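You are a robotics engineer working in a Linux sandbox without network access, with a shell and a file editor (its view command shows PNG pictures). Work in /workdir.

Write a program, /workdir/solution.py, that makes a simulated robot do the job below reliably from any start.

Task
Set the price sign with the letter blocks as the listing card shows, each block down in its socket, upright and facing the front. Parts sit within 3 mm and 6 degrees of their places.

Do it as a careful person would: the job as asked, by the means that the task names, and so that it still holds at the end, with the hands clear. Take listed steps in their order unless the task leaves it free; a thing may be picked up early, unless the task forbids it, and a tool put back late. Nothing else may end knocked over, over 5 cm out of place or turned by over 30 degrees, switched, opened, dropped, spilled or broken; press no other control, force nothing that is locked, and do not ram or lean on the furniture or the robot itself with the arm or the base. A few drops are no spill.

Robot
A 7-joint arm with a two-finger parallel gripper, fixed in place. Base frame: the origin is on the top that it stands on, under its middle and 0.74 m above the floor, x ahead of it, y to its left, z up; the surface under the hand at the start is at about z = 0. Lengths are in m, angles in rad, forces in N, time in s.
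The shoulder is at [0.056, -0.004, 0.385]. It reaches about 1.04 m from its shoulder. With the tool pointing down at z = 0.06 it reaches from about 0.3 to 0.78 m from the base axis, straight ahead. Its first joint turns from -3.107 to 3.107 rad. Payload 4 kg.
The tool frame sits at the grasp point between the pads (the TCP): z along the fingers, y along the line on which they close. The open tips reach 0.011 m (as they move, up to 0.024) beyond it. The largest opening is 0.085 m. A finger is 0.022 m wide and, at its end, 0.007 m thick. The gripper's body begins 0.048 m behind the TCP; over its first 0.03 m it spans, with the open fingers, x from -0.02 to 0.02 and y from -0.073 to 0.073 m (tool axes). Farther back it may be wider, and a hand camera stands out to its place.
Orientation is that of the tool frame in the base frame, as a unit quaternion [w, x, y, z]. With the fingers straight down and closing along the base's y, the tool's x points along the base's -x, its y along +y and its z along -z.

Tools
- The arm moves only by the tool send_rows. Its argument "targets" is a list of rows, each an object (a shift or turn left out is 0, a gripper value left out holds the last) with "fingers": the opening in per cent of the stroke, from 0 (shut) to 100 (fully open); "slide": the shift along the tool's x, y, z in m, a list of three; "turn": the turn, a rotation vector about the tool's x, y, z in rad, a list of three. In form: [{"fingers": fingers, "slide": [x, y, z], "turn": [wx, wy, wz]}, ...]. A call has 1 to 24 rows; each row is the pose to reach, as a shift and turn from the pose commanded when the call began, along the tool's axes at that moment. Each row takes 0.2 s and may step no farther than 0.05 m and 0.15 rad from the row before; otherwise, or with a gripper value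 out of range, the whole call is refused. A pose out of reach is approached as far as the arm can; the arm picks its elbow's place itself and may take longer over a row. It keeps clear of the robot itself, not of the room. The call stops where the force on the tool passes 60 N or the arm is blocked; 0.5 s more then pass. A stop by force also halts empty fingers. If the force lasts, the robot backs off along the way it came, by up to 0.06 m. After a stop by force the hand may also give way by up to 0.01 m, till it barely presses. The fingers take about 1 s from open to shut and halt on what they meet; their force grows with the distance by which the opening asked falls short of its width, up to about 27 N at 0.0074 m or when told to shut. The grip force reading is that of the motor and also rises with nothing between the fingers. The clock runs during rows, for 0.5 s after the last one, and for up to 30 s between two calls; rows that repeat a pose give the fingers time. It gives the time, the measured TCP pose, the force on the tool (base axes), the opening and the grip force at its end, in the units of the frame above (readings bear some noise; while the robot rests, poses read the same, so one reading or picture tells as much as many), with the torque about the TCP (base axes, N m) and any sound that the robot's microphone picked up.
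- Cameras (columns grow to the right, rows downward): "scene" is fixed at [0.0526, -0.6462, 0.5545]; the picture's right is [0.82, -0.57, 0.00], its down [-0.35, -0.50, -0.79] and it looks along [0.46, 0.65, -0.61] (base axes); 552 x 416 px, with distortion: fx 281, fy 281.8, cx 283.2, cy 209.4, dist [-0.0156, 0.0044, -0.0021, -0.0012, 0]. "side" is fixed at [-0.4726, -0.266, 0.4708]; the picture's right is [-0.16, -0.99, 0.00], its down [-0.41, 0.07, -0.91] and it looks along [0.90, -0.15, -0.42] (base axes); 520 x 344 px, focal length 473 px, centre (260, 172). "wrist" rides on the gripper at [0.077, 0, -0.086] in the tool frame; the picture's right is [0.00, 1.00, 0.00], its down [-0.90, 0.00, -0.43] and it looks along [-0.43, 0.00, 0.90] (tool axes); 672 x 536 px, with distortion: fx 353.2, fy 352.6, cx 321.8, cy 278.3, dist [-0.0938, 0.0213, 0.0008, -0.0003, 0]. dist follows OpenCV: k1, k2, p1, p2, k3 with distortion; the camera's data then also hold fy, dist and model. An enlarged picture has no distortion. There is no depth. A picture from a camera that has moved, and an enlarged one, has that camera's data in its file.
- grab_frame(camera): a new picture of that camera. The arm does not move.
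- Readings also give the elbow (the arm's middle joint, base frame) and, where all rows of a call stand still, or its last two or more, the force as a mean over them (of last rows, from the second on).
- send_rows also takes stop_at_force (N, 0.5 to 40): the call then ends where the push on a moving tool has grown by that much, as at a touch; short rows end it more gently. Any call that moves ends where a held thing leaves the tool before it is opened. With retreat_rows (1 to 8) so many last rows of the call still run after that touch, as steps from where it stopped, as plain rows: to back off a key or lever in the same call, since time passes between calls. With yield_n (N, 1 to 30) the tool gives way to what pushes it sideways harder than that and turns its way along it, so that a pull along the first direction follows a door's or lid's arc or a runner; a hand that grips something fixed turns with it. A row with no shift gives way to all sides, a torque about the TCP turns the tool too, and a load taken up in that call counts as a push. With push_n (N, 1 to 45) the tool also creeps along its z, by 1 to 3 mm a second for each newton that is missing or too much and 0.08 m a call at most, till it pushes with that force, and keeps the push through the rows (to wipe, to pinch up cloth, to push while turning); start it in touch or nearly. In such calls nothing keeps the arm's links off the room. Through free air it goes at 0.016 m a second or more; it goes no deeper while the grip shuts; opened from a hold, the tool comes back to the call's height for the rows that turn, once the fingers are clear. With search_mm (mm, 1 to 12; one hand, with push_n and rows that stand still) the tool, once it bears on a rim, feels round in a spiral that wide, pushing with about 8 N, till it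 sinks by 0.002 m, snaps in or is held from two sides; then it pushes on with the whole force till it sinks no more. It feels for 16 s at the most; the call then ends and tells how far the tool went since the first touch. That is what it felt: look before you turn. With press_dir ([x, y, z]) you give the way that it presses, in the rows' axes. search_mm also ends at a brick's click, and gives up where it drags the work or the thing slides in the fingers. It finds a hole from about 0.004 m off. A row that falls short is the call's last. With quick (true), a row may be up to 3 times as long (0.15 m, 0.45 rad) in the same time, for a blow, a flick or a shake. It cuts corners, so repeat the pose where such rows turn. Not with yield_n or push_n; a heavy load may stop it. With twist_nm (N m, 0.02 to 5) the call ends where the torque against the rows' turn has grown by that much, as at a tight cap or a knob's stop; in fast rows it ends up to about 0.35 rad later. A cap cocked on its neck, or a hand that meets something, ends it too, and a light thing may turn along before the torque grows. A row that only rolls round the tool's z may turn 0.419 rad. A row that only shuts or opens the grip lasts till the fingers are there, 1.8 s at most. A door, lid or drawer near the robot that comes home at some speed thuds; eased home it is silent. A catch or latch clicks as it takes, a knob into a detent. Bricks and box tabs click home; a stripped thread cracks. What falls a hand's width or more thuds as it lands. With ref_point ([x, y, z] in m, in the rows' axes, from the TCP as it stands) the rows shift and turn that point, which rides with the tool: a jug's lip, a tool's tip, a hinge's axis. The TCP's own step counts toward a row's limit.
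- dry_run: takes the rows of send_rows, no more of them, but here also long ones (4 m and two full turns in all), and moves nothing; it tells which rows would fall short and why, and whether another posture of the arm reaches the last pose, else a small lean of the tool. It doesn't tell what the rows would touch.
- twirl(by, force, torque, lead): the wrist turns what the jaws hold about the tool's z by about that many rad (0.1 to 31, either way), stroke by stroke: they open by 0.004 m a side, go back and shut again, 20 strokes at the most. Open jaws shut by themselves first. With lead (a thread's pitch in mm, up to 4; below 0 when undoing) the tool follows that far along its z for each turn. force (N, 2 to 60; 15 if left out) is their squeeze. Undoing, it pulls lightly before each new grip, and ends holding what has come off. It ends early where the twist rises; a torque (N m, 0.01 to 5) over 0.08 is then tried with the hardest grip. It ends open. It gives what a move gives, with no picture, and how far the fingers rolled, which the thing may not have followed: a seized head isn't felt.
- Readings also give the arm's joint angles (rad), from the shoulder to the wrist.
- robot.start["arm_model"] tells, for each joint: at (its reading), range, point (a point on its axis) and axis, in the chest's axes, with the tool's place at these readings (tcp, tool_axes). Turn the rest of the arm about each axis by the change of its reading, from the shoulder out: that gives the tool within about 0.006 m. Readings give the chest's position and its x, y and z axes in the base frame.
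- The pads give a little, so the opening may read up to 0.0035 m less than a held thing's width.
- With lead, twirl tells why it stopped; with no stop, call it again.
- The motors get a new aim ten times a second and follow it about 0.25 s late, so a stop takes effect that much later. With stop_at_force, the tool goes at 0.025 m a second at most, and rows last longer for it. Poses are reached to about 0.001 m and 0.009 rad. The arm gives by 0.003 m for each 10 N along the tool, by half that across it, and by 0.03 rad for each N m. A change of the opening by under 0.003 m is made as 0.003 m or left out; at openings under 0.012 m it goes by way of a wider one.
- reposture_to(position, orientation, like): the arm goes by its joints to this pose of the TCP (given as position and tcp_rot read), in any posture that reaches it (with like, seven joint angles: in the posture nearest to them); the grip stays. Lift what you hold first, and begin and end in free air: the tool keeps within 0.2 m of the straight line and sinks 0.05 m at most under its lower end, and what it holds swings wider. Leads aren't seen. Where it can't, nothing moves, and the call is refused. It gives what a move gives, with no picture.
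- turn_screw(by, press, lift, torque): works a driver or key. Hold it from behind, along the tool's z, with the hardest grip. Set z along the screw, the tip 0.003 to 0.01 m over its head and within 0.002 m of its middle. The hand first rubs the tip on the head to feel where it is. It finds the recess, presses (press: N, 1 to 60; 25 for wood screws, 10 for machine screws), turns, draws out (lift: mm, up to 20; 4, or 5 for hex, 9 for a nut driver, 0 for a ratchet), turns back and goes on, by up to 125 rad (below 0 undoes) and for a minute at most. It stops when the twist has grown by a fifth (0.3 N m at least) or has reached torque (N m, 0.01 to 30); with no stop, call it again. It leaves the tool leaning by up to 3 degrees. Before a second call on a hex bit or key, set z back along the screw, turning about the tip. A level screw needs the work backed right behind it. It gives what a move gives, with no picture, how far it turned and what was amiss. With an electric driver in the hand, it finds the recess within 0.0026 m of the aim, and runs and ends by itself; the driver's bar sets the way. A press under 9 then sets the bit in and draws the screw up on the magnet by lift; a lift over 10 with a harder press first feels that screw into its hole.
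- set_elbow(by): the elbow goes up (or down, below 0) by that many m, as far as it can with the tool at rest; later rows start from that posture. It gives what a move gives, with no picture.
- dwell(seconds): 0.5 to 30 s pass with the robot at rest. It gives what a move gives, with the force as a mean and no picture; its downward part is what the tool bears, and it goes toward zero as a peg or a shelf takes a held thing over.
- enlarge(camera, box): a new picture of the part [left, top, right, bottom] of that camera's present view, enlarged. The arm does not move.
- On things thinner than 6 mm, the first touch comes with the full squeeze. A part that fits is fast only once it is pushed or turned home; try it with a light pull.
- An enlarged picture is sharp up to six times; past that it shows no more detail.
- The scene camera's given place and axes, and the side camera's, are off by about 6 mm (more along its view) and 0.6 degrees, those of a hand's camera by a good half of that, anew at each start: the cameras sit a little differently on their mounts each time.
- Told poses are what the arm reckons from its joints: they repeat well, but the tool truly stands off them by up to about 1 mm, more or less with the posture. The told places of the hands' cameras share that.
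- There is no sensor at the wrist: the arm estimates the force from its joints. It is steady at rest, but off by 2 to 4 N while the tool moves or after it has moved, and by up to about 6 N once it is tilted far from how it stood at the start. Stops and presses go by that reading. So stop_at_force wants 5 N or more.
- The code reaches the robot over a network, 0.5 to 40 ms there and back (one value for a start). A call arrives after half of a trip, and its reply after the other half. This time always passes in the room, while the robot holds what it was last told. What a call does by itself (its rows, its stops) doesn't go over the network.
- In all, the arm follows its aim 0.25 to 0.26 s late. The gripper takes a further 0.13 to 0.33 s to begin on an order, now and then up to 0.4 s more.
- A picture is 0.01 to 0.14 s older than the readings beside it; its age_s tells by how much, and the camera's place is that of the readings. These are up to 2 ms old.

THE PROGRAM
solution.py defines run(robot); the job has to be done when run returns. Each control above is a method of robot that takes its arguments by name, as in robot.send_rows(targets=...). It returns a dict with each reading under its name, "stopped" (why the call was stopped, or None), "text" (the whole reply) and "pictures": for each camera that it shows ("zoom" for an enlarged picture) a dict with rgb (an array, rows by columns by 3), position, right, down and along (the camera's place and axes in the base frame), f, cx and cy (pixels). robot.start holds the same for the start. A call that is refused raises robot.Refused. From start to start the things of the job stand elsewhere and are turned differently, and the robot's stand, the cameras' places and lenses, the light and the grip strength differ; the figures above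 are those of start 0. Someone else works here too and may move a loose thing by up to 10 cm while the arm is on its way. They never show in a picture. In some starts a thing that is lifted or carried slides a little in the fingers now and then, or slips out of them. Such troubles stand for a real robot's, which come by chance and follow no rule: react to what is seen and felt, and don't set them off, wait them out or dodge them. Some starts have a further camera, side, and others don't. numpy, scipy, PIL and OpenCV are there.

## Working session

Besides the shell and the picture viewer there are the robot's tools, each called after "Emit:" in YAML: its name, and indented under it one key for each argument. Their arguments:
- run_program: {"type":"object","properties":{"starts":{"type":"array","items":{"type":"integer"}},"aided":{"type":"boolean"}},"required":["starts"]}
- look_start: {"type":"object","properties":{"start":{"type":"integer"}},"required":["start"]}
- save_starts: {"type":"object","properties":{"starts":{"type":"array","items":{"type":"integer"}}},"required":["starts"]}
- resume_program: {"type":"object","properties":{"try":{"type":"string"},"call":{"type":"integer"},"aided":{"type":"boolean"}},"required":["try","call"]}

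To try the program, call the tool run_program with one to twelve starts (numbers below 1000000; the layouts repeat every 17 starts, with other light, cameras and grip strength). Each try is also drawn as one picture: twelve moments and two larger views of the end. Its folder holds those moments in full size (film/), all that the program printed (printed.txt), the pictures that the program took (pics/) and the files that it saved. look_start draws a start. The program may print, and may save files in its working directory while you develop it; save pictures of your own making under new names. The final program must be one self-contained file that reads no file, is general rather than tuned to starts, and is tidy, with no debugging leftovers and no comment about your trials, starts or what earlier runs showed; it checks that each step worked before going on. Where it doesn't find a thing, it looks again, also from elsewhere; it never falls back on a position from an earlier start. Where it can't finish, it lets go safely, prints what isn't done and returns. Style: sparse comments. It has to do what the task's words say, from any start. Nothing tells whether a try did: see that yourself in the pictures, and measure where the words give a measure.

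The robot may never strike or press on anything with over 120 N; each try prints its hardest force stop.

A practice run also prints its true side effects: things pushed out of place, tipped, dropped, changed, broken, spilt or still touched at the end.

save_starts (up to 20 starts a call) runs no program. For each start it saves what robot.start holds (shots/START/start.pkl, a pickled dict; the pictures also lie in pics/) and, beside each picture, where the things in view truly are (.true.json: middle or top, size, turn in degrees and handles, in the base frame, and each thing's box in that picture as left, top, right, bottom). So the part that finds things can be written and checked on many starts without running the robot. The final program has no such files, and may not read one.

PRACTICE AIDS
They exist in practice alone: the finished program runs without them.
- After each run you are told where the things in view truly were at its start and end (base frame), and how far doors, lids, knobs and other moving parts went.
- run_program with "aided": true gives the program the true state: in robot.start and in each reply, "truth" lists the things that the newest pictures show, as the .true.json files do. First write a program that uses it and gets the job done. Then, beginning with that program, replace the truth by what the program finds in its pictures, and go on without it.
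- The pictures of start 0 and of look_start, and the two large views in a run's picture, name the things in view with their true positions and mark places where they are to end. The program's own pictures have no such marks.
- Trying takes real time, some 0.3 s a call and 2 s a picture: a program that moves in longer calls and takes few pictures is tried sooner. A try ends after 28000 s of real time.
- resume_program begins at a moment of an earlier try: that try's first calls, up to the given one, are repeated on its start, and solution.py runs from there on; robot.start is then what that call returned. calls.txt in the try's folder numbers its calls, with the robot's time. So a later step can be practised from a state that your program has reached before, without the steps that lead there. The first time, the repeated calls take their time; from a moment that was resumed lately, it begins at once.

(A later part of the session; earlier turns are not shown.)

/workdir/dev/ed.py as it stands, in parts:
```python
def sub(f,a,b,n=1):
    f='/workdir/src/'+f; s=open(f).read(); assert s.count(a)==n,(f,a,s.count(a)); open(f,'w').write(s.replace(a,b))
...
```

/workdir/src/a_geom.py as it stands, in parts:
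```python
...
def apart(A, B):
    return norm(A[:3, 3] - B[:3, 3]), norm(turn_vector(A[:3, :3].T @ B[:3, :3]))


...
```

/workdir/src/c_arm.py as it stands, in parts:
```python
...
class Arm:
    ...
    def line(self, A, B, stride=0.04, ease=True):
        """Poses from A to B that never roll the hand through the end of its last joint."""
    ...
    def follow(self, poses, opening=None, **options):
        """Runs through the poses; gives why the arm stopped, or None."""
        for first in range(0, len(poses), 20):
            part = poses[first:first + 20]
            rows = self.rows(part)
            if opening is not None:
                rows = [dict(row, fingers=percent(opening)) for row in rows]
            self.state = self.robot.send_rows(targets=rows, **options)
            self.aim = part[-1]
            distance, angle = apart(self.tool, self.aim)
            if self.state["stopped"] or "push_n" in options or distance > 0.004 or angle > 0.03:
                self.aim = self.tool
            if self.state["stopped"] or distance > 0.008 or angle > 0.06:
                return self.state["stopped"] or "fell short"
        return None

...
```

```bash
cd /workdir; cat src/g_job.py
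```

```text
# ---------------------------------------------------------------- the job

TRIES = 10


class Job(Watch):
    def __init__(self, robot):
        super().__init__(robot)
        self.tries = Counter()
        self.setbacks = Counter()
        self.falls = []
        self.width = 0.0
        self.glyph_print = None

    def holds(self):
        return self.held is not None and abs(self.arm.opening - self.width) < 0.005

    def feel_down(self, tool, stride=0.005, force=8):
        """Moves slowly to a pose, allowing for the arm's present lag; True if something stopped the hand."""
        lag = (self.arm.tool - self.arm.aim)[:3, 3] * [1, 1, 0]
        stopped = self.arm.move(shifted(tool, -lag), stride, stop_at_force=force) is not None
        if self.held is not None and not self.holds():
            raise Stuck("the block slipped out")
        return stopped

    def pick(self, block, plan):
        arm, grasp = self.arm, plan.grasp
        self.travel(backed_off(plan.pick.tool), plan.pick.opening)
        self.observe(block.T[:3, 3], 0.06)
        tool = block.T @ grasp.pose
        distance, angle = apart(tool, plan.pick.tool)
        if block not in self.blocks or distance > 0.006 or angle > 0.15:
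            raise Stuck("the block is no longer where it was")
        if sweep_gap(self.load(plan.pick.opening), tool, -tool[:3, 2] * HOVER, self.obstacles(block)) < 0:
            raise Stuck("something is in the fingers' way")
        self.go(arm.line(arm.aim, backed_off(tool, 0.03), 0.02))
        if self.feel_down(tool) and apart(arm.tool, tool)[0] > 0.003:
            block.shunned.append(tool)
            raise Stuck("the fingers met something")
        view = self.snap(corners(block.T, BLOCK + 0.012))
        T, share = fit_block(view, block.T, self.solids(block), (0.002, 0.0015, 0.001), NEARLY_STILL)
        if share is not None and share < HARDLY:
            raise Stuck("the block is not between the fingers")
        self.glyph_print = take_print(view, T)
        # Closing centres the block and squares it to the pads.
        in_hand = inv(grasp.pose)
        in_hand[[0, 2], 3] = (inv(arm.tool) @ T)[[0, 2], 3]
        arm.grip(0)
        self.held, self.in_hand, self.width = block, in_hand, grasp.width
        self.blocks.remove(block)
        if not self.holds():
            block.shunned.append(tool)
            raise Stuck("the fingers missed the block")
        self.go(arm.line(arm.aim, shifted(arm.aim, plan.lift), 0.015))

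    def measure_hold(self, view):
        """Finds how the block now sits between the pads."""
        if self.glyph_print:
            tool = self.arm.tool
            T, match = follow_print(view, tool @ self.in_hand, tool[:3, :3], *self.glyph_print)
            if match > 0.7:
                self.in_hand = inv(tool) @ T

    def tool_for(self, target, above=0.0):
        return shifted(target, UP * above) @ inv(self.in_hand)

    def take_aim(self, socket):
        """Measures the held block and the sign in one picture; False if the sign has been moved."""
        target = seat(self.sign, socket)
        view = self.snap(np.concatenate([corners(self.arm.tool @ self.in_hand, BLOCK + 0.012),
                                         corners(shifted(target, -UP * 0.007), [0.06, 0.06, 0])]))
        self.measure_hold(view)
        view.hand = placed(self.load(), self.arm.tool)
        return self.sign_stayed(view)

    def fits_at(self, target, opening):
        tool, obstacles = self.tool_for(target), self.obstacles()
        hand = joined([hand_boxes(self.width), hand_boxes(opening)])
        return (self.arm.reaches(tool) and sweep_gap(hand_boxes(self.width), tool, UP * 0.05, obstacles) > 0.0005
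                and sweep_gap(hand, tool, -tool[:3, 2] * HOVER, obstacles) > 0.0005)

    def height_over(self, target):
        return (self.arm.tool @ self.in_hand)[2, 3] - target[2, 3]

    def work_in(self, target, search_mm):
        """From a touch on the rim: a light push with a small wiggle, then a feel round for the hole."""
        arm = self.arm
        wiggle = [shifted(arm.aim, turn(UP * k * np.pi / 3) @ EX * 0.001 * (2 < k < 10)) for k in range(13)]
        for poses, options in ((wiggle, {}), (None, {"search_mm": search_mm})):
            if self.holds() and 0.003 < self.height_over(target) < SOCKET_DEPTH + 0.005:
                arm.follow(poses or [arm.aim] * 3, push_n=9, press_dir=(-arm.aim[2, :3]).tolist(), **options)
        if not self.holds():
            raise Stuck("the block slipped out")

    def insert(self, socket, opening):
        arm = self.arm

        def over_seat(height=None):
            target = seat(self.sign, socket)
            return self.tool_for(target, CARRY - underside(target) if height is None else height)

        for search_mm in (4, 5, 6, 7, 7):
            self.travel(over_seat())
            if not self.take_aim(socket):
                self.find_sign_again()
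                continue
            if not self.fits_at(seat(self.sign, socket), opening):
                break
            if apart(arm.aim, over_seat())[0] > 0.002:
                self.go(arm.line(arm.aim, over_seat(), 0.01))
            if not self.feel_down(over_seat(SOCKET_DEPTH + 0.009)) and self.take_aim(socket):
                for above in (0.005, 0.003):
                    self.feel_down(over_seat(SOCKET_DEPTH + above), 0.002)
                self.feel_down(over_seat(-0.003), 0.003, 6)
                self.work_in(seat(self.sign, socket), search_mm)
                if self.height_over(seat(self.sign, socket)) < 0.004:
                    return self.release(seat(self.sign, socket), opening, socket)
            self.go(arm.line(arm.aim, shifted(arm.aim, UP * (over_seat()[2, 3] - arm.aim[2, 3])), 0.01))
        raise Stuck("the block did not go into its socket")

    def set_down(self, target, opening):
        self.travel(self.tool_for(target, CARRY - underside(target)))
        self.measure_hold(self.snap(corners(self.arm.tool @ self.in_hand, BLOCK + 0.012)))
        if not self.fits_at(target, opening):
            raise Stuck("the block has shifted in the fingers")
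        if not self.feel_down(self.tool_for(target, 0.008)):
            self.feel_down(self.tool_for(target, -0.004), 0.003, 6)
        if self.height_over(target) > 0.006:
            self.go(self.arm.line(self.arm.aim, shifted(self.arm.aim, UP * 0.04), 0.01))
            raise Stuck("something lies where the block was to go")
        self.release(target, opening)

    def release(self, target, opening, socket=None):
        block, self.held = self.held, None
        block.T, block.socket, block.sights, block.shunned, block.examined = target, socket, [], [], set()
        self.arm.grip(opening)
        self.blocks.append(block)
        self.go(self.arm.line(self.arm.aim, self.arm.into_reach(backed_off(self.arm.aim)), 0.015))
        self.observe(target[:3, 3], 0.05)

    def withdraw(self):
        """Takes the hand up and away from whatever it is near."""
        arm = self.arm
        rise = 0.12 - arm.aim[2, 3]
        if rise > 0.01:
            ways = [UP * rise, -arm.aim[:3, 2] * rise / max(-arm.aim[2, 2], 0.5)]
            if self.held is None:
                ways.reverse()
            way = max(ways, key=lambda w: round(sweep_gap(self.load(), shifted(arm.aim, w / 4), w * 0.75, self.obstacles()), 3))
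            arm.follow([arm.into_reach(T) for T in arm.line(arm.aim, shifted(arm.aim, way), 0.015)])

    def put_aside(self):
        """Sets the held block on the bare table in whichever way the grip allows."""
        opening = self.width + 0.009
        options = [(self.tool_for(T)[2, 2] + 0.1 * abs(self.arm.roll(self.tool_for(T))) - standing, T)
                   for T, standing in resting_poses(self.free_spot(), heading(self.sign)) if self.fits_at(T, opening)]
        if not options:
            raise Stuck("the block can't be set down")
        self.set_down(min(options, key=lambda o: o[0])[1], opening)

    def recover(self):
        """Frees the hand after a step went wrong."""
        for _ in range(3):
            try:
                if self.held is not None and not self.holds():
                    place, lost, self.held = self.arm.tool[:3, 3], self.held, None
                    self.last_seen.update({key: place for key in self.glyphs if lost.shows(key)})
                    self.falls.append(place)
                    self.arm.grip(max(self.arm.opening + 0.008, 0.03))
                self.withdraw()
                if self.held is not None:
                    self.put_aside()
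                return
            except (Stuck, self.robot.Refused):
                pass
        if self.held is not None:
            self.held = None
            self.feel_down(shifted(self.arm.aim, -UP * self.arm.aim[2, 3]), force=6)
            self.arm.grip(self.width + 0.012)
            self.withdraw()

    def reachable(self, plan):
        arm, pick, put = self.arm, plan.pick.tool, plan.put.tool
        poses = [backed_off(pick), pick, shifted(pick, plan.lift), shifted(put, UP * (CARRY - underside(plan.target))), put]
        way = self.route(poses[0], plan.pick.opening)
        return way and arm.can_follow(way, *([arm.into_reach(T) for T in arm.line(A, B)] for A, B in itertools.pairwise(poses)))

    def direct_plan(self, key, block, more=NOTHING, start=None):
        """The way from where a block is, or from `start`, to where it belongs."""
        start, goal = block.T if start is None else start, self.goal(key)
        others = joined(block_box(b.T) for b in self.blocks if b is not block)
        shifts = itertools.product((0, -0.012, 0.012) if key in self.homes else (0,), repeat=2)
        targets = [(goal @ pose([x, y, 0]), 50 * np.hypot(x, y)) for x, y in shifts]
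        targets = [t for t in targets if sweep_gap(block_box(t[0]), np.eye(4), UP * 0.05, others) > 0.002]
        if not upright(start) and key in SOCKETS:
            return None
        return best_plan(self.arm, block, start, targets, joined([self.obstacles(block), more]), key in SOCKETS)

    def stopovers(self, key, block):
        """Poses on the bare table that take a block a step further, with what the rest of its way costs."""
        poses = resting_poses(self.free_spot(), heading(self.sign))
        if not block.sure:
            return [(T, 0) for T, _ in poses]
        in_the_way = self.on_sign(block) or not upright(block.T)
        targets = []
        for T, standing in poses:
            onward = self.direct_plan(key, block, start=T) if standing else None
            if onward or in_the_way:
                targets.append((T, onward.cost if onward else 6 if standing else 12))
        return targets

    def urgency(self, key, keys):
        """How much harder a block gets once its neighbours are in; fallen and unclear blocks come first."""
        block = self.block_for(key)
        if not upright(block.T) or self.on_sign(block) or not block.sure or key in self.homes:
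            return 10 + (key in SOCKETS)
        neighbours = joined(block_box(self.goal(other)) for other in keys if other != key)
        now, later = (self.direct_plan(key, block, more) for more in (NOTHING, neighbours))
        if now is None:
            return -1
        return min(later.cost if later else 9, 5) - now.cost + 0.1 * (key[0] == "front")

    def handle(self, key):
        """One move for a block: to its place if a grasp allows, else to the table for a new grasp."""
        block = self.block_for(key)
        if not block.sure and key not in block.examined:
            return self.examine(block, key)
        self.straighten()
        stopovers = None
        for _ in range(6):
            plan = self.direct_plan(key, block) if block.sure else None
            to_socket = plan is not None and key in SOCKETS
            if plan is None:
                stopovers = self.stopovers(key, block) if stopovers is None else stopovers
                plan = best_plan(self.arm, block, block.T, stopovers, self.obstacles(block), False)
            if plan is None:
                break
            if self.reachable(plan):
                self.pick(block, plan)
                self.setbacks.clear()
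                if to_socket:
                    return self.insert(key, plan.put.opening)
                return self.set_down(plan.target, plan.put.opening)
            block.shunned.append(plan.pick.tool)
        block.shunned = []
        self.setbacks[key] += 1
        self.look_over(block.T[:3, 3], turn(UP * 2.4 * self.tries[key]) @ [0.5, 0, 1])
        raise Stuck("no grasp for the block")

    def inspect(self):
        """Reads the sign from the front, as a customer would, and looks over the boards if something fell."""
        for board in self.boards if self.falls else ():
            self.look_over(board[:3], self.toward(0, -0.3))
        if self.go_look(self.sign[:3, 3] + UP * 0.05, 0.26, self.toward(0, -0.7), heading(self.sign) - np.pi / 2):
            view = self.observe(self.sign[:3, 3], 0.11)
            for block in filter(self.on_sign, self.blocks):
                fresh = Block(block.T)
                fresh.read(view, self.solids(block), self.glyphs)
                if fresh.sure:
                    block.T, block.scores, block.sure = fresh.T, fresh.scores, True

    def undone(self):
        for key, home in self.homes.items():
            block = self.block_for(key)
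            # A spare block that somebody else has shifted stays where it is.
            if block and block.sure and upright(block.T) and not self.falls and not self.tries[key]:
                self.homes[key] = block.T
        return [key for key in self.glyphs if not self.is_set(key)]

    def step(self, keys):
        for key in keys:
            if self.block_for(key) is None:
                if not self.search(key):
                    self.tries[key] += TRIES // 2
                self.tries[key] += key in SOCKETS or bool(self.falls)
                return
        if not self.falls:
            self.note_spares()
        self.drop_phantoms()
        key = max(keys, key=lambda k: self.urgency(k, keys) - 20 * self.setbacks[k])
        self.tries[key] += 1
        self.handle(key)

    def begin(self):
        for tries_left in (2, 1, 0):
            try:
                self.find_sign()
                self.read_listing()
                return self.survey()
            except (Stuck, self.robot.Refused):
                if not tries_left:
                    raise
                self.blocks = []

    def work(self):
        self.begin()
        inspected = False
        for _ in range(TRIES * len(SOCKETS)):
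            try:
                keys = [key for key in self.undone() if self.tries[key] < TRIES]
                if keys:
                    inspected = False
                    self.step(keys)
                elif inspected:
                    return
                else:
                    self.inspect()
                    inspected = True
            except (Stuck, self.robot.Refused) as trouble:
                print(f"Looking again: {trouble}.")
                self.recover()


def run(robot):
    job = Job(robot)
    try:
        job.work()
    except (Stuck, robot.Refused) as trouble:
        print(f"Stopped: {trouble}.")
    job.recover()
    undone = job.undone() if job.glyphs else SOCKETS
    for row, place in undone:
        print("Not done: " + ("a spare block isn't in its place." if row == "spare" else f"{row} row, place {place + 1}."))
    if not undone:
        print("The sign is set as the card shows.")
```

```bash
cd /workdir; cat dev/tail.py dev/tail_drop.py dev/ov.py dev/ed.py dev/lg.sh dev/mk.sh; ls runs | tail -30; nproc
```

```text
# ---- development harness
import pickle, time, traceback
LOG = open('log.txt', 'w')
TXT = dict(zip(SOCKETS, 'JACKETXS$18'))
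CLK = [0.0, 0, None]
def log(*a): print('%6.1f #%d' % (CLK[0], CLK[1]), *a, file=LOG, flush=True)
def mm(v): return np.round(np.asarray(v) * 1000, 1).tolist()
TXT.update({('spare', k): 'abcdefghijklm'[k] for k in range(13)})
def bname(b): return ''.join(TXT[s] for s in TXT if b.shows(s)) or '?'
class Spy:
    def __init__(s, r): s.r = r; s.Refused = r.Refused; s.start = r.start
    def __getattr__(s, k):
        def f(**kw):
            try: r = getattr(s.r, k)(**kw)
            except s.r.Refused as e: log('REFUSED', k, str(e)[:200]); raise
            CLK[1] += 1; CLK[0] = r.get('clock', CLK[0])
            if r.get('truth') and r.get('pictures'): CLK[2] = r['truth']
            if k == 'dry_run':
                if 'fall short' in r['text']: log('DRY', r['text'][:260].replace('\n', ' '))
                return r
            if r.get('stopped'): log('STOP', r['stopped'].replace('stopped in row ', '').replace('the force on the tool changed by as much as was asked', 'touch').split(';')[0], 'F', r.get('wrist_force'), mm(r['position']))
            for l in r['text'].split('\n'):
                if 'hardest' in l or 'sound' in l or 'heard' in l: log('TEXT', l[:150])
            if 'push_n' in kw: log('PUSH', kw.get('search_mm'), mm(r['position']), r.get('wrist_force'))
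            q = r.get('joint angles')
            if q and (abs(q[2]) > 1.2 or abs(q[6]) > 2.9 or abs(q[4]) > 2): log('JOINTS', q)
            return r
        return f
def traced(cls, name, before=None, after=None):
    f = getattr(cls, name)
    def g(self, *a, **k):
        if before: log(name, before(self, *a, **k))
        try: r = f(self, *a, **k)
        except Stuck as e:
            if name in ('step', 'inspect', 'survey', 'put_aside'): log('STUCK', name, e)
            raise
        if after: log(name, '->', after(self, r, *a, **k))
        return r
    setattr(cls, name, g)
def true_near(p):
    if not CLK[2]: return None
    return min((t for t in CLK[2] if t['name'].endswith('block')), key=lambda t: norm(p - t['centre']), default=None)
def keep(job, name, view, **kw):
    pickle.dump(dict(pic=view.picture, mount=job.mount.copy(), hand=view.hand, tool=job.arm.tool, sign=job.sign, truth=CLK[2], glyphs=job.glyphs,
                     blocks=[b.T for b in job.blocks], **kw), open(f'{CLK[1]:03d}_{name}.pkl', 'wb'))
_obs = Watch.observe
def observe(self, centre, half):
    old = list(self.blocks); oldT = [b.T for b in old]
    v = _obs(self, centre, half)
    gone = [b for b in old if b not in self.blocks]; new = [b for b in self.blocks if b not in old]
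    if gone or new:
        log('observe', mm(centre), 'gone', [(bname(b), mm(b.T[:3, 3])) for b in gone], 'new',
            ' '.join('%s%s%s(%.0f,%.0f,%.0f)%.2f' % (bname(b), '' if b.sure else '~', '' if abs(b.T[2, 2]) > .9 else '_', *b.T[:3, 3] * 1e3, max(b.scores.values(), default=0)) for b in new))
    if gone or new or half > 0.1: keep(self, 'obs', v, centre=centre, half=half, before=oldT)
    return v
Watch.observe = observe
_mh = Job.measure_hold
def measure_hold(self, view):
    old = self.in_hand; _mh(self, view); d = self.in_hand[:3, 3] - old[:3, 3]
    rot = turn_vector(self.in_hand[:3, :3] @ old[:3, :3].T); T = self.arm.tool @ self.in_hand; t = true_near(T[:3, 3])
    log('  hold d', mm(d), 'rot', mm(rot), 'SAME' if self.in_hand is old else '', '' if t is None else ('err', mm((T[:3, 3] - t['centre']) @ self.arm.tool[:3, :3]), t['tilt'], 'true', mm(carry(inv(self.arm.tool), t['centre']))))
    if self.in_hand is old or norm(d) > 0.002 or norm(rot) > 0.05: keep(self, 'hold', view, held=old, found=self.in_hand, gp=self.glyph_print)
Job.measure_hold = measure_hold
_ex = Watch.examine
def examine(self, b, k):
    n = CLK[1]; was = bname(b); _ex(self, b, k)
    if CLK[1] > n: log('examine', TXT[k], was, mm(b.T[:3, 3]), '->', bname(b), b.sure, round(max(b.scores.values(), default=0), 2), b in self.blocks)
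Watch.examine = examine
_fb = fit_block
def fit_block(view, T, blockers, reaches=(0.002, 0.001), freedom=LEVEL):
    if freedom is NEARLY_STILL and KEEP: keep(JOB[0], 'pre', view, T=T, blockers=blockers)
    return _fb(view, T, blockers, reaches, freedom)
KEEP = False
_tp = take_print
JOB = [None]
def take_print(view, T):
    t = true_near(T[:3, 3]); tool = JOB[0].arm.tool
    if t is not None: log('  pre', mm(carry(inv(tool), T[:3, 3])), 'true', mm(carry(inv(tool), t['centre'])), 'up', mm(tool[2, :3]))
    return _tp(view, T)
_ji = Job.__init__
def ji(self, robot): JOB[0] = self; _ji(self, robot)
Job.__init__ = ji
_ss = Watch.sign_stayed
def sign_stayed(self, view):
    old = self.sign
    if KEEP and self.held is not None: keep(self, 'aim', view, filled=[b.socket for b in self.blocks if b.socket], held=self.in_hand)
    r = _ss(self, view)
    if not r or apart(old, self.sign)[0] > 0.0012: log('  sign', r, mm(self.sign[:3, 3] - old[:3, 3]), mm(heading(self.sign) - heading(old)))
    if not r: keep(self, 'sign', view)
    return r
Watch.sign_stayed = sign_stayed
traced(Job, 'step'); traced(Job, 'survey'); traced(Job, 'inspect', lambda s: ''); traced(Job, 'put_aside', lambda s: '')
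traced(Watch, 'find_sign', None, lambda s, r: (mm(s.sign[:3, 3]), round(np.degrees(heading(s.sign)), 1), mm(s.mount[:3, 3])))
traced(Watch, 'find_sign_again', lambda s: '', lambda s, r: (mm(s.sign[:3, 3]), round(np.degrees(heading(s.sign)), 1)))
traced(Watch, 'search', lambda s, k: TXT[k], lambda s, r, k: r)
traced(Watch, 'examine', None, None)
traced(Watch, 'note_spares', None, lambda s, r: [(TXT[k], np.round(T[:2, 3] * 1e3).tolist()) for k, T in s.homes.items()])
traced(Watch, 'free_spot', None, lambda s, r: mm(r))
traced(Job, 'pick', lambda s, b, p: '%s %s c%.2f tilt %.0f>%.0f roll %.0f>%.0f w%.0f' % (bname(b), 'to %s %s' % (np.round(p.target[:3, 3] * 1e3).astype(int).tolist(), 'up' if upright(p.target) else 'LYING'), p.cost, np.degrees(np.arccos(-p.pick.tool[2, 2])), np.degrees(np.arccos(-p.put.tool[2, 2])), np.degrees(s.arm.roll(p.pick.tool)), np.degrees(s.arm.roll(p.put.tool)), p.grasp.width * 1e3))
traced(Job, 'release', lambda s, T, o, k=None: 'off %s' % mm(((s.arm.tool @ s.in_hand)[:3, 3] - T[:3, 3]) @ s.sign[:3, :3]))
_run = run
def run(robot):
    t = time.time()
    try: _run(Spy(robot))
    except Exception: log(traceback.format_exc()); raise
    finally: log('END real %.0f' % (time.time() - t))

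import random
DROP = dict(n=0, rows=None, held=None, rnd=None, p=0.4, most=4, seed=1)
_fo = Arm.follow
def follow(self, poses, opening=None, **o):
    job = JOB[0]; D = DROP
    if D['rnd'] is None: D['rnd'] = random.Random(int(abs(self.robot.start['position'][0]) * 1e4) + D['seed'])
    if job.held is None: D['held'] = None
    elif D['held'] is not job.held:
        D['held'] = job.held
        D['rows'] = D['rnd'].randint(4, 24) if D['n'] < D['most'] and D['rnd'].random() < D['p'] else None
    if job.held is not None and D['rows'] is not None and opening is None and 'push_n' not in o:
        if D['rows'] < len(poses):
            k = D['rows']; D['rows'] = None; D['n'] += 1
            if k > 12: _fo(self, poses[:k - 6], **o); poses = poses[k - 6:]; k = 6
            part = poses[:k + 3]; rows = self.rows(part)
            for r in rows[k:]: r['fingers'] = percent(job.width + 0.004)
            self.state = self.robot.send_rows(targets=rows); self.aim = part[-1]
            _fo(self, [self.aim], job.width + 0.004)
            _fo(self, [self.aim], 0)
            log('DROP', bname(job.held), mm(self.tool[:3, 3]), self.opening)
            if self.opening < 0.01: return 'dropped'
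            return _fo(self, poses[k + 3:], **o)
        D['rows'] -= len(poses)
    return _fo(self, poses, opening, **o)
Arm.follow = follow
import sys,time; sys.path.insert(0,'/workdir/dev'); sys.path.insert(0,'/workdir')
from mont import *
import os; os.chdir('/tmp'); from solution import *; os.chdir('/workdir')
def load(f):
    d=pickle.load(open(f,'rb')); return d,View(d['pic'],d['mount'],d['hand'])
def draw(im,v,T,c):
    try: P=block_edges(T,v.eye)[0]
    except Exception: return
    for p in v.project(P): cv2.circle(im,tuple(np.round(p).astype(int)),1,c,-1)
if __name__=='__main__':
    ims=[]
    for f in sys.argv[2:]:
        d,v=load(f); im=v.picture['rgb'].copy()
        for T in d['blocks']: draw(im,v,T,(255,0,0))
        if 'found' in d: draw(im,v,d['tool']@d['held'],(0,0,255)); draw(im,v,d['tool']@d['found'],(0,255,0))
        for p in v.project(sign_edges(SOCKETS)(d['sign'],v.eye)[0]): cv2.circle(im,tuple(np.round(p).astype(int)),1,(0,255,255),-1)
        ims.append(im)
    save('view/m.png',mont(ims,int(sys.argv[1]),[os.path.basename(f) for f in sys.argv[2:]]))
def picture(f):
    import json
    d=json.load(open(f[:-4]+'.json')); d={k:(np.array(v) if isinstance(v,list) else v) for k,v in d.items()}; d['rgb']=cv2.imread(f)[...,::-1].copy(); return d
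def sub(f,a,b,n=1):
    f='/workdir/src/'+f; s=open(f).read(); assert s.count(a)==n,(f,a,s.count(a)); open(f,'w').write(s.replace(a,b))
def between(f,a,b,new):
    f='/workdir/src/'+f; s=open(f).read(); i=s.index(a); j=s.index(b,i+1) if b else len(s); open(f,'w').write(s[:i]+new+s[j:])
#!/bin/bash
for d in "$@"; do echo "== $d"; grep -v -e 'hold d' -e ' pre ' -e 'release off' -e 'STOP [789]: touch' -e 'STOP 3: it sank' -e ' #2[36] observe' -e 'note_spares' -e 'examine [X$8S] .*True' -e ' inspect' runs/$d/log.txt | sed 's/np.float64//g' | cut -c1-${W:-170}; done
#!/bin/bash
cd /workdir; cat src/*.py "$@" > solution.py; python3 -m py_compile solution.py && wc -l solution.py
002_start6
004_start1
005_start1
006_start1
007_start0
007_start3
007_start6
007_start8
008_start1
009_start0
009_start1
009_start3
010_start0
010_start3
010_start4
010_start5
010_start6
010_start7
011_start5
012_start0
012_start11
012_start12
012_start13
012_start8
012_start9
013_start14
013_start15
013_start16
013_start17
2
```

```bash
cd /workdir; PYTHONPATH=dev python3 - <<'E'
from ed import *
sub('c_arm.py','''        """Runs through the poses; gives why the arm stopped, or None."""
''','''        """Runs through the poses; gives why the arm stopped, or None."""
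        poses = [T for A, B in itertools.pairwise([self.aim, *poses])
                 for T in ([B] if np.less(apart(A, B), (0.048, 0.145)).all() else self.line(A, B, ease=False))]
''')
E
ls runs/013_start17/*.pkl | head -30 | xargs -n1 basename | tr '\n' ' '; echo; W=200 dev/lg.sh 013_start17 | sed -n 1,60p
```

```text
025_obs.pkl 028_obs.pkl 031_obs.pkl 034_obs.pkl 063_obs.pkl 067_obs.pkl 081_obs.pkl 085_obs.pkl 088_obs.pkl 091_obs.pkl 094_obs.pkl 097_obs.pkl 100_obs.pkl 103_obs.pkl 106_obs.pkl 109_obs.pkl 112_obs.pkl 115_obs.pkl 118_obs.pkl 121_obs.pkl 124_obs.pkl 128_obs.pkl 131_obs.pkl 135_obs.pkl 138_obs.pkl 142_obs.pkl 146_obs.pkl 149_obs.pkl 152_obs.pkl 155_obs.pkl 
== 013_start17
  22.5 #14 find_sign -> ([309.2, -373.1, -0.0], (-41.7), [-0.1, 0.2, -6.5])
  31.9 #25 observe [165.8, -145.2, 48.0] gone [] new J(166,-143,27)1.00 ?~(121,-101,27)0.00 ?~(212,-185,27)0.69 E(79,-146,27)1.00 S~(163,-55,27)1.00 ?~(124,-188,27)0.71 K(254,-139,27)1.00 ?~(208,-97,2
  41.2 #31 observe [516.3, -486.1, 48.0] gone [] new ?~(516,-487,27)0.77 A(469,-446,27)1.00 T(475,-534,27)1.00 X~(563,-528,27)1.00 8~(429,-493,27)1.00 ?~(522,-575,27)0.57 C(557,-441,27)1.00 ?~(510,-40
  70.4 #46 pick 1 to [320, -428, 29] up c0.71 tilt 8>8 roll -1>112 w24
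  91.0 #59 DROP 1 [318.4, -430.2, 112.8] 0.0
  91.0 #59 STUCK step the block slipped out
  92.3 #60 search 1
  94.1 #63 observe [318.4, -430.2, 48.0] gone [] new ?~_(293,-413,34)0.00
 100.5 #67 observe [293.1, -413.3, 34.0] gone [('?', [292.9, -413.1, 33.8])] new 
 100.5 #67 examine 1 ? [292.9, -413.1, 33.8] -> ? False 0 False
 120.2 #78 examine 1 ? [120.8, -100.2, 27.0] -> ? False 0.75 True
 123.9 #81 observe [282.2, -403.3, 48.0] gone [] new ?~_(295,-410,34)0.00
 130.1 #85 observe [295.4, -410.1, 34.0] gone [('?', [295.0, -410.7, 34.0])] new 
 130.1 #85 examine 1 ? [295.0, -410.7, 34.0] -> ? False 0 False
 137.8 #91   sign True [1.2, -0.3, -1.0] -4.2
 277.7 #199 search -> False
 277.7 #199 search 1
 282.0 #202 observe [318.4, -430.2, 48.0] gone [] new ?~(298,-409,29)0.00
 288.2 #206 observe [297.5, -408.6, 29.1] gone [('?', [296.7, -408.5, 29.4])] new 
 288.2 #206 examine 1 ? [296.7, -408.5, 29.4] -> ? False 0 False
 297.9 #215   sign True [1.0, -0.6, -0.7] -0.8
 346.3 #253 observe [150.2, -71.3, 48.0] gone [('a', [208.7, -186.6, 27.0])] new a(212,-184,27)1.00
 437.5 #324 search -> False
 437.5 #325 pick J to [276, -298, 50] up c1.05 tilt 22>22 roll 8>9 w24
 457.8 #337 DROP J [280.4, -301.3, 103.6] 0.0248
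 458.8 #338 STOP 2: touch F [0.2, 1.1, -0.6] [280.4, -301.2, 103.4]
 469.1 #347 STOP 6: touch F [1.2, 1.0, 0.8] [287.8, -307.5, 104.6]
 472.2 #348 PUSH None [287.7, -309.3, 104.0] [1.6, 1.0, 9.0]
 488.9 #349 PUSH 5 [292.6, -306.0, 99.0] [-1.9, 2.0, 7.2]
 492.1 #352 observe [276.1, -297.6, 50.3] gone [('J', [275.7, -297.8, 50.4])] new J(290,-304,63)1.00
 492.1 #353 pick J to [276, -298, 50] up c0.01 tilt 0>0 roll 14>12 w24
 511.2 #369 DROP J [275.3, -297.5, 84.8] 0.0239
 512.2 #370 STOP 2: touch F [-0.2, 0.2, -0.1] [275.2, -297.4, 84.8]
 515.4 #371 PUSH None [275.5, -297.7, 84.8] [-1.7, 1.3, 10.0]
 532.0 #372 PUSH 4 [275.9, -300.0, 83.8] [1.5, 3.6, 3.7]
 534.7 #375   sign True [-2.1, -2.4, 0.2] -2.2
 541.9 #381 STOP 4: touch F [-0.1, 0.8, -2.1] [273.4, -299.9, 94.1]
 545.0 #382 PUSH None [273.6, -300.3, 83.4] [-1.5, 2.2, 9.2]
 548.2 #386 pick S to [251, -371, 29] up c1.82 tilt 30>30 roll -7>15 w24
 574.1 #404 pick X to [228, -350, 29] up c0.84 tilt 8>8 roll 4>25 w24
 600.8 #419 PUSH None [225.5, -348.8, 58.2] [0.3, 1.1, 8.8]
 617.5 #420 PUSH 4 [229.0, -350.9, 58.0] [-1.0, 6.0, 6.0]
 620.7 #423   sign True [4.1, 0.1, 0.2] 22.5
 620.7 #424 pick $ to [300, -410, 29] up c0.69 tilt 7>7 roll 18>104 w24
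 637.9 #434 STOP 10: touch F [0.5, -0.4, -0.6] [301.4, -408.7, 93.0]
 643.0 #438 STOP 10: touch F [-0.7, 0.2, -0.2] [300.8, -408.2, 92.4]
 648.2 #442 STOP 11: touch F [-1.3, -0.5, -0.8] [301.3, -409.2, 92.4]
 653.3 #446 STOP 11: touch F [-0.6, 0.3, 0.1] [300.7, -407.8, 91.9]
 658.5 #450 STOP 10: touch F [-0.6, 0.4, 1.0] [300.8, -408.6, 92.1]
 660.0 #451 STUCK step the block did not go into its socket
 660.0 #451 put_aside 
 662.5 #454 free_spot -> [189.3, -455.7, -0.2]
 672.4 #458 STOP 6: touch F [0.4, -0.2, -0.5] [189.5, -457.7, 45.5]
 675.2 #462 pick $ to [300, -410, 29] up c0.37 tilt 0>0 roll -11>109 w24
 692.4 #472 STOP 10: touch F [-1.1, 1.2, 1.0] [298.2, -411.1, 93.5]
 698.2 #477 STOP 11: touch F [-0.3, 0.4, -0.4] [298.5, -410.9, 93.6]
 703.4 #481 STOP 11: touch F [-1.4, 0.9, 0.7] [297.8, -411.6, 94.0]
 708.5 #485 STOP 11: touch F [-1.2, 0.9, 0.5] [299.0, -410.9, 93.1]
 713.7 #489 STOP 11: touch F [-1.1, -0.3, -0.9] [298.2, -411.3, 93.9]
```

```bash
cd /workdir; W=200 dev/lg.sh 013_start15 | sed -n 1,50p; cat dev/mont.py
```

```text
== 013_start15
  23.2 #14 find_sign -> ([475.4, 17.2, -0.0], (-8.6), [0.4, -3.8, 1.6])
  30.8 #24 observe [241.5, 16.9, 48.0] gone [] new J(240,20,27)1.00 E(183,-46,27)1.00 ?~(178,16,27)0.70 ?~(244,-42,27)0.71 ?~(302,24,27)0.71 S~(174,78,27)1.00 K(298,86,27)1.00 ?~(236,82,27)0.88 $~(306
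  40.8 #30 observe [718.5, 11.5, 48.0] gone [] new X~(782,4,27)1.00 T(713,-51,27)1.00 ?~(720,10,27)0.78 A(658,17,27)1.00 C(726,72,27)1.00 8~(652,-45,27)1.00 1(788,65,27)1.00 ?~(775,-58,27)0.58 ?~(665,
  66.0 #43 pick E to [525, 44, 51] up c1.62 tilt 30>30 roll 11>58 w24
  92.1 #56 DROP E [527.0, 55.5, 117.7] 0.0
  92.1 #56 STUCK step the block slipped out
  93.6 #57 search E
 102.5 #66   sign True [-1.5, 0.1, 0.4] 0.5
 108.7 #72 observe [627.9, -46.9, 48.0] gone [] new ?~_(598,-139,12)0.00
 114.4 #75 examine E ? [597.1, -139.5, 12.0] -> E True 1.0 True
 114.4 #75 search -> True
 121.1 #78 free_spot -> [410.1, -144.8, 0.2]
 121.1 #79 pick E to [410, -145, 12] LYING c12.21 tilt 0>0 roll -10>13 w24
 131.4 #86 STOP 7: the held thing left the tool F [-2.0, -1.4, 0.1] [605.4, -144.2, 118.0]
 131.4 #86 STUCK step the arm stopped on its way (stopped in row 7: the held thing left the tool; the commanded pose is now the measured one)
 132.7 #87 search E
 134.5 #90 observe [605.4, -144.2, 48.0] gone [] new E(600,-141,19)1.00
 134.5 #90 search -> True
 134.5 #91 pick 1 to [515, -23, 29] up c0.58 tilt 8>7 roll -13>90 w24
 164.1 #109 pick J to [407, 62, 51] up c0.88 tilt 15>15 roll 1>-15 w24
 180.8 #118 DROP J [254.8, 21.9, 129.8] 0.0
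 180.8 #118 STUCK step the arm stopped on its way (dropped)
 182.1 #119 search J
 186.7 #121 JOINTS [-1.218, 0.675, -1.358, 2.363, 0.733, 0.831, 1.407]
 186.7 #122 observe [254.8, 21.9, 48.0] gone [] new J_(244,50,20)1.00
 186.7 #122 search -> True
 196.4 #126 free_spot -> [450.0, -151.2, 0.0]
 200.5 #129 STUCK step no grasp for the block
 200.5 #130 pick C to [466, 53, 51] up c0.17 tilt 0>0 roll -12>74 w24
 218.2 #139 DROP C [727.9, 70.9, 129.7] 0.0
 218.2 #139 STUCK step the arm stopped on its way (dropped)
 219.5 #140 search C
 221.3 #143 observe [727.9, 70.9, 48.0] gone [] new C(727,71,27)1.00
 221.3 #143 search -> True
 221.3 #144 pick C to [466, 53, 51] up c0.18 tilt 0>0 roll -19>74 w24
 255.3 #164 free_spot -> [450.7, -150.8, -0.4]
 260.4 #167 STUCK step no grasp for the block
 260.4 #168 pick S to [427, -10, 29] up c1.82 tilt 30>30 roll -15>-5 w24
 279.7 #178   sign True [-1.4, 0.6, 0.6] -0.3
 296.4 #189 free_spot -> [370.4, -138.6, 0.1]
 299.8 #192 STUCK step no grasp for the block
 299.8 #193 pick X to [396, -5, 29] up c1.18 tilt 8>7 roll -8>-9 w24
 334.5 #213 free_spot -> [409.0, -144.1, -0.2]
 340.7 #217 STUCK step no grasp for the block
 340.7 #218 pick $ to [484, -18, 29] up c1.58 tilt 15>15 roll -61>-5 w24
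 376.5 #239 free_spot -> [409.4, -145.3, 0.0]
 381.6 #242 STUCK step no grasp for the block
 381.6 #243 pick 8 to [544, -29, 29] up c0.33 tilt 0>0 roll -4>-5 w24
 411.1 #263 free_spot -> [493.4, -128.6, 0.1]
import sys,pickle,cv2,numpy as np,glob,os
def mont(ims,cols,labels=None):
    h=max(i.shape[0] for i in ims);w=max(i.shape[1] for i in ims)
    rows=(len(ims)+cols-1)//cols
    out=np.zeros((h*rows,w*cols,3),np.uint8)
    for k,i in enumerate(ims):
        if i.ndim==2: i=np.dstack([i]*3)
        r,c=divmod(k,cols); out[r*h:r*h+i.shape[0],c*w:c*w+i.shape[1]]=i
        if labels: cv2.putText(out,str(labels[k]),(c*w+3,r*h+14),0,0.5,(255,255,0),1)
    return out
def save(p,im): cv2.imwrite(p,im[...,::-1] if im.ndim==3 else im)
if __name__=='__main__':
    ss=sorted(int(os.path.basename(d)) for d in glob.glob('shots/*'))
    S={s:pickle.load(open(f'shots/{s}/start.pkl','rb')) for s in ss}
    for s in ss: print(s,list(S[s]['pictures']),S[s]['position'],S[s]['tcp_rot'],S[s]['pictures']['scene']['position'],S[s]['pictures']['wrist']['f'],S[s]['pictures']['wrist']['rgb'].shape,S[s]['pictures']['scene']['rgb'].shape)
    for cam in['scene','wrist']:
        for k in range(0,len(ss),6):
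            save(f'view/m_{cam}_{k//6}.png',mont([S[s]['pictures'][cam]['rgb'] for s in ss[k:k+6]],3,ss[k:k+6]))
```

```bash
cd /workdir; grep -n "itertools.pairwise(\[self.aim" src/c_arm.py; dev/mk.sh; python3 dev/ov.py 2 runs/013_start15/122_obs.pkl runs/013_start17/063_obs.pkl runs/013_start16/118_obs.pkl runs/013_start14/299_obs.pkl
```

```text
109:        poses = [T for A, B in itertools.pairwise([self.aim, *poses])
1730 solution.py
```

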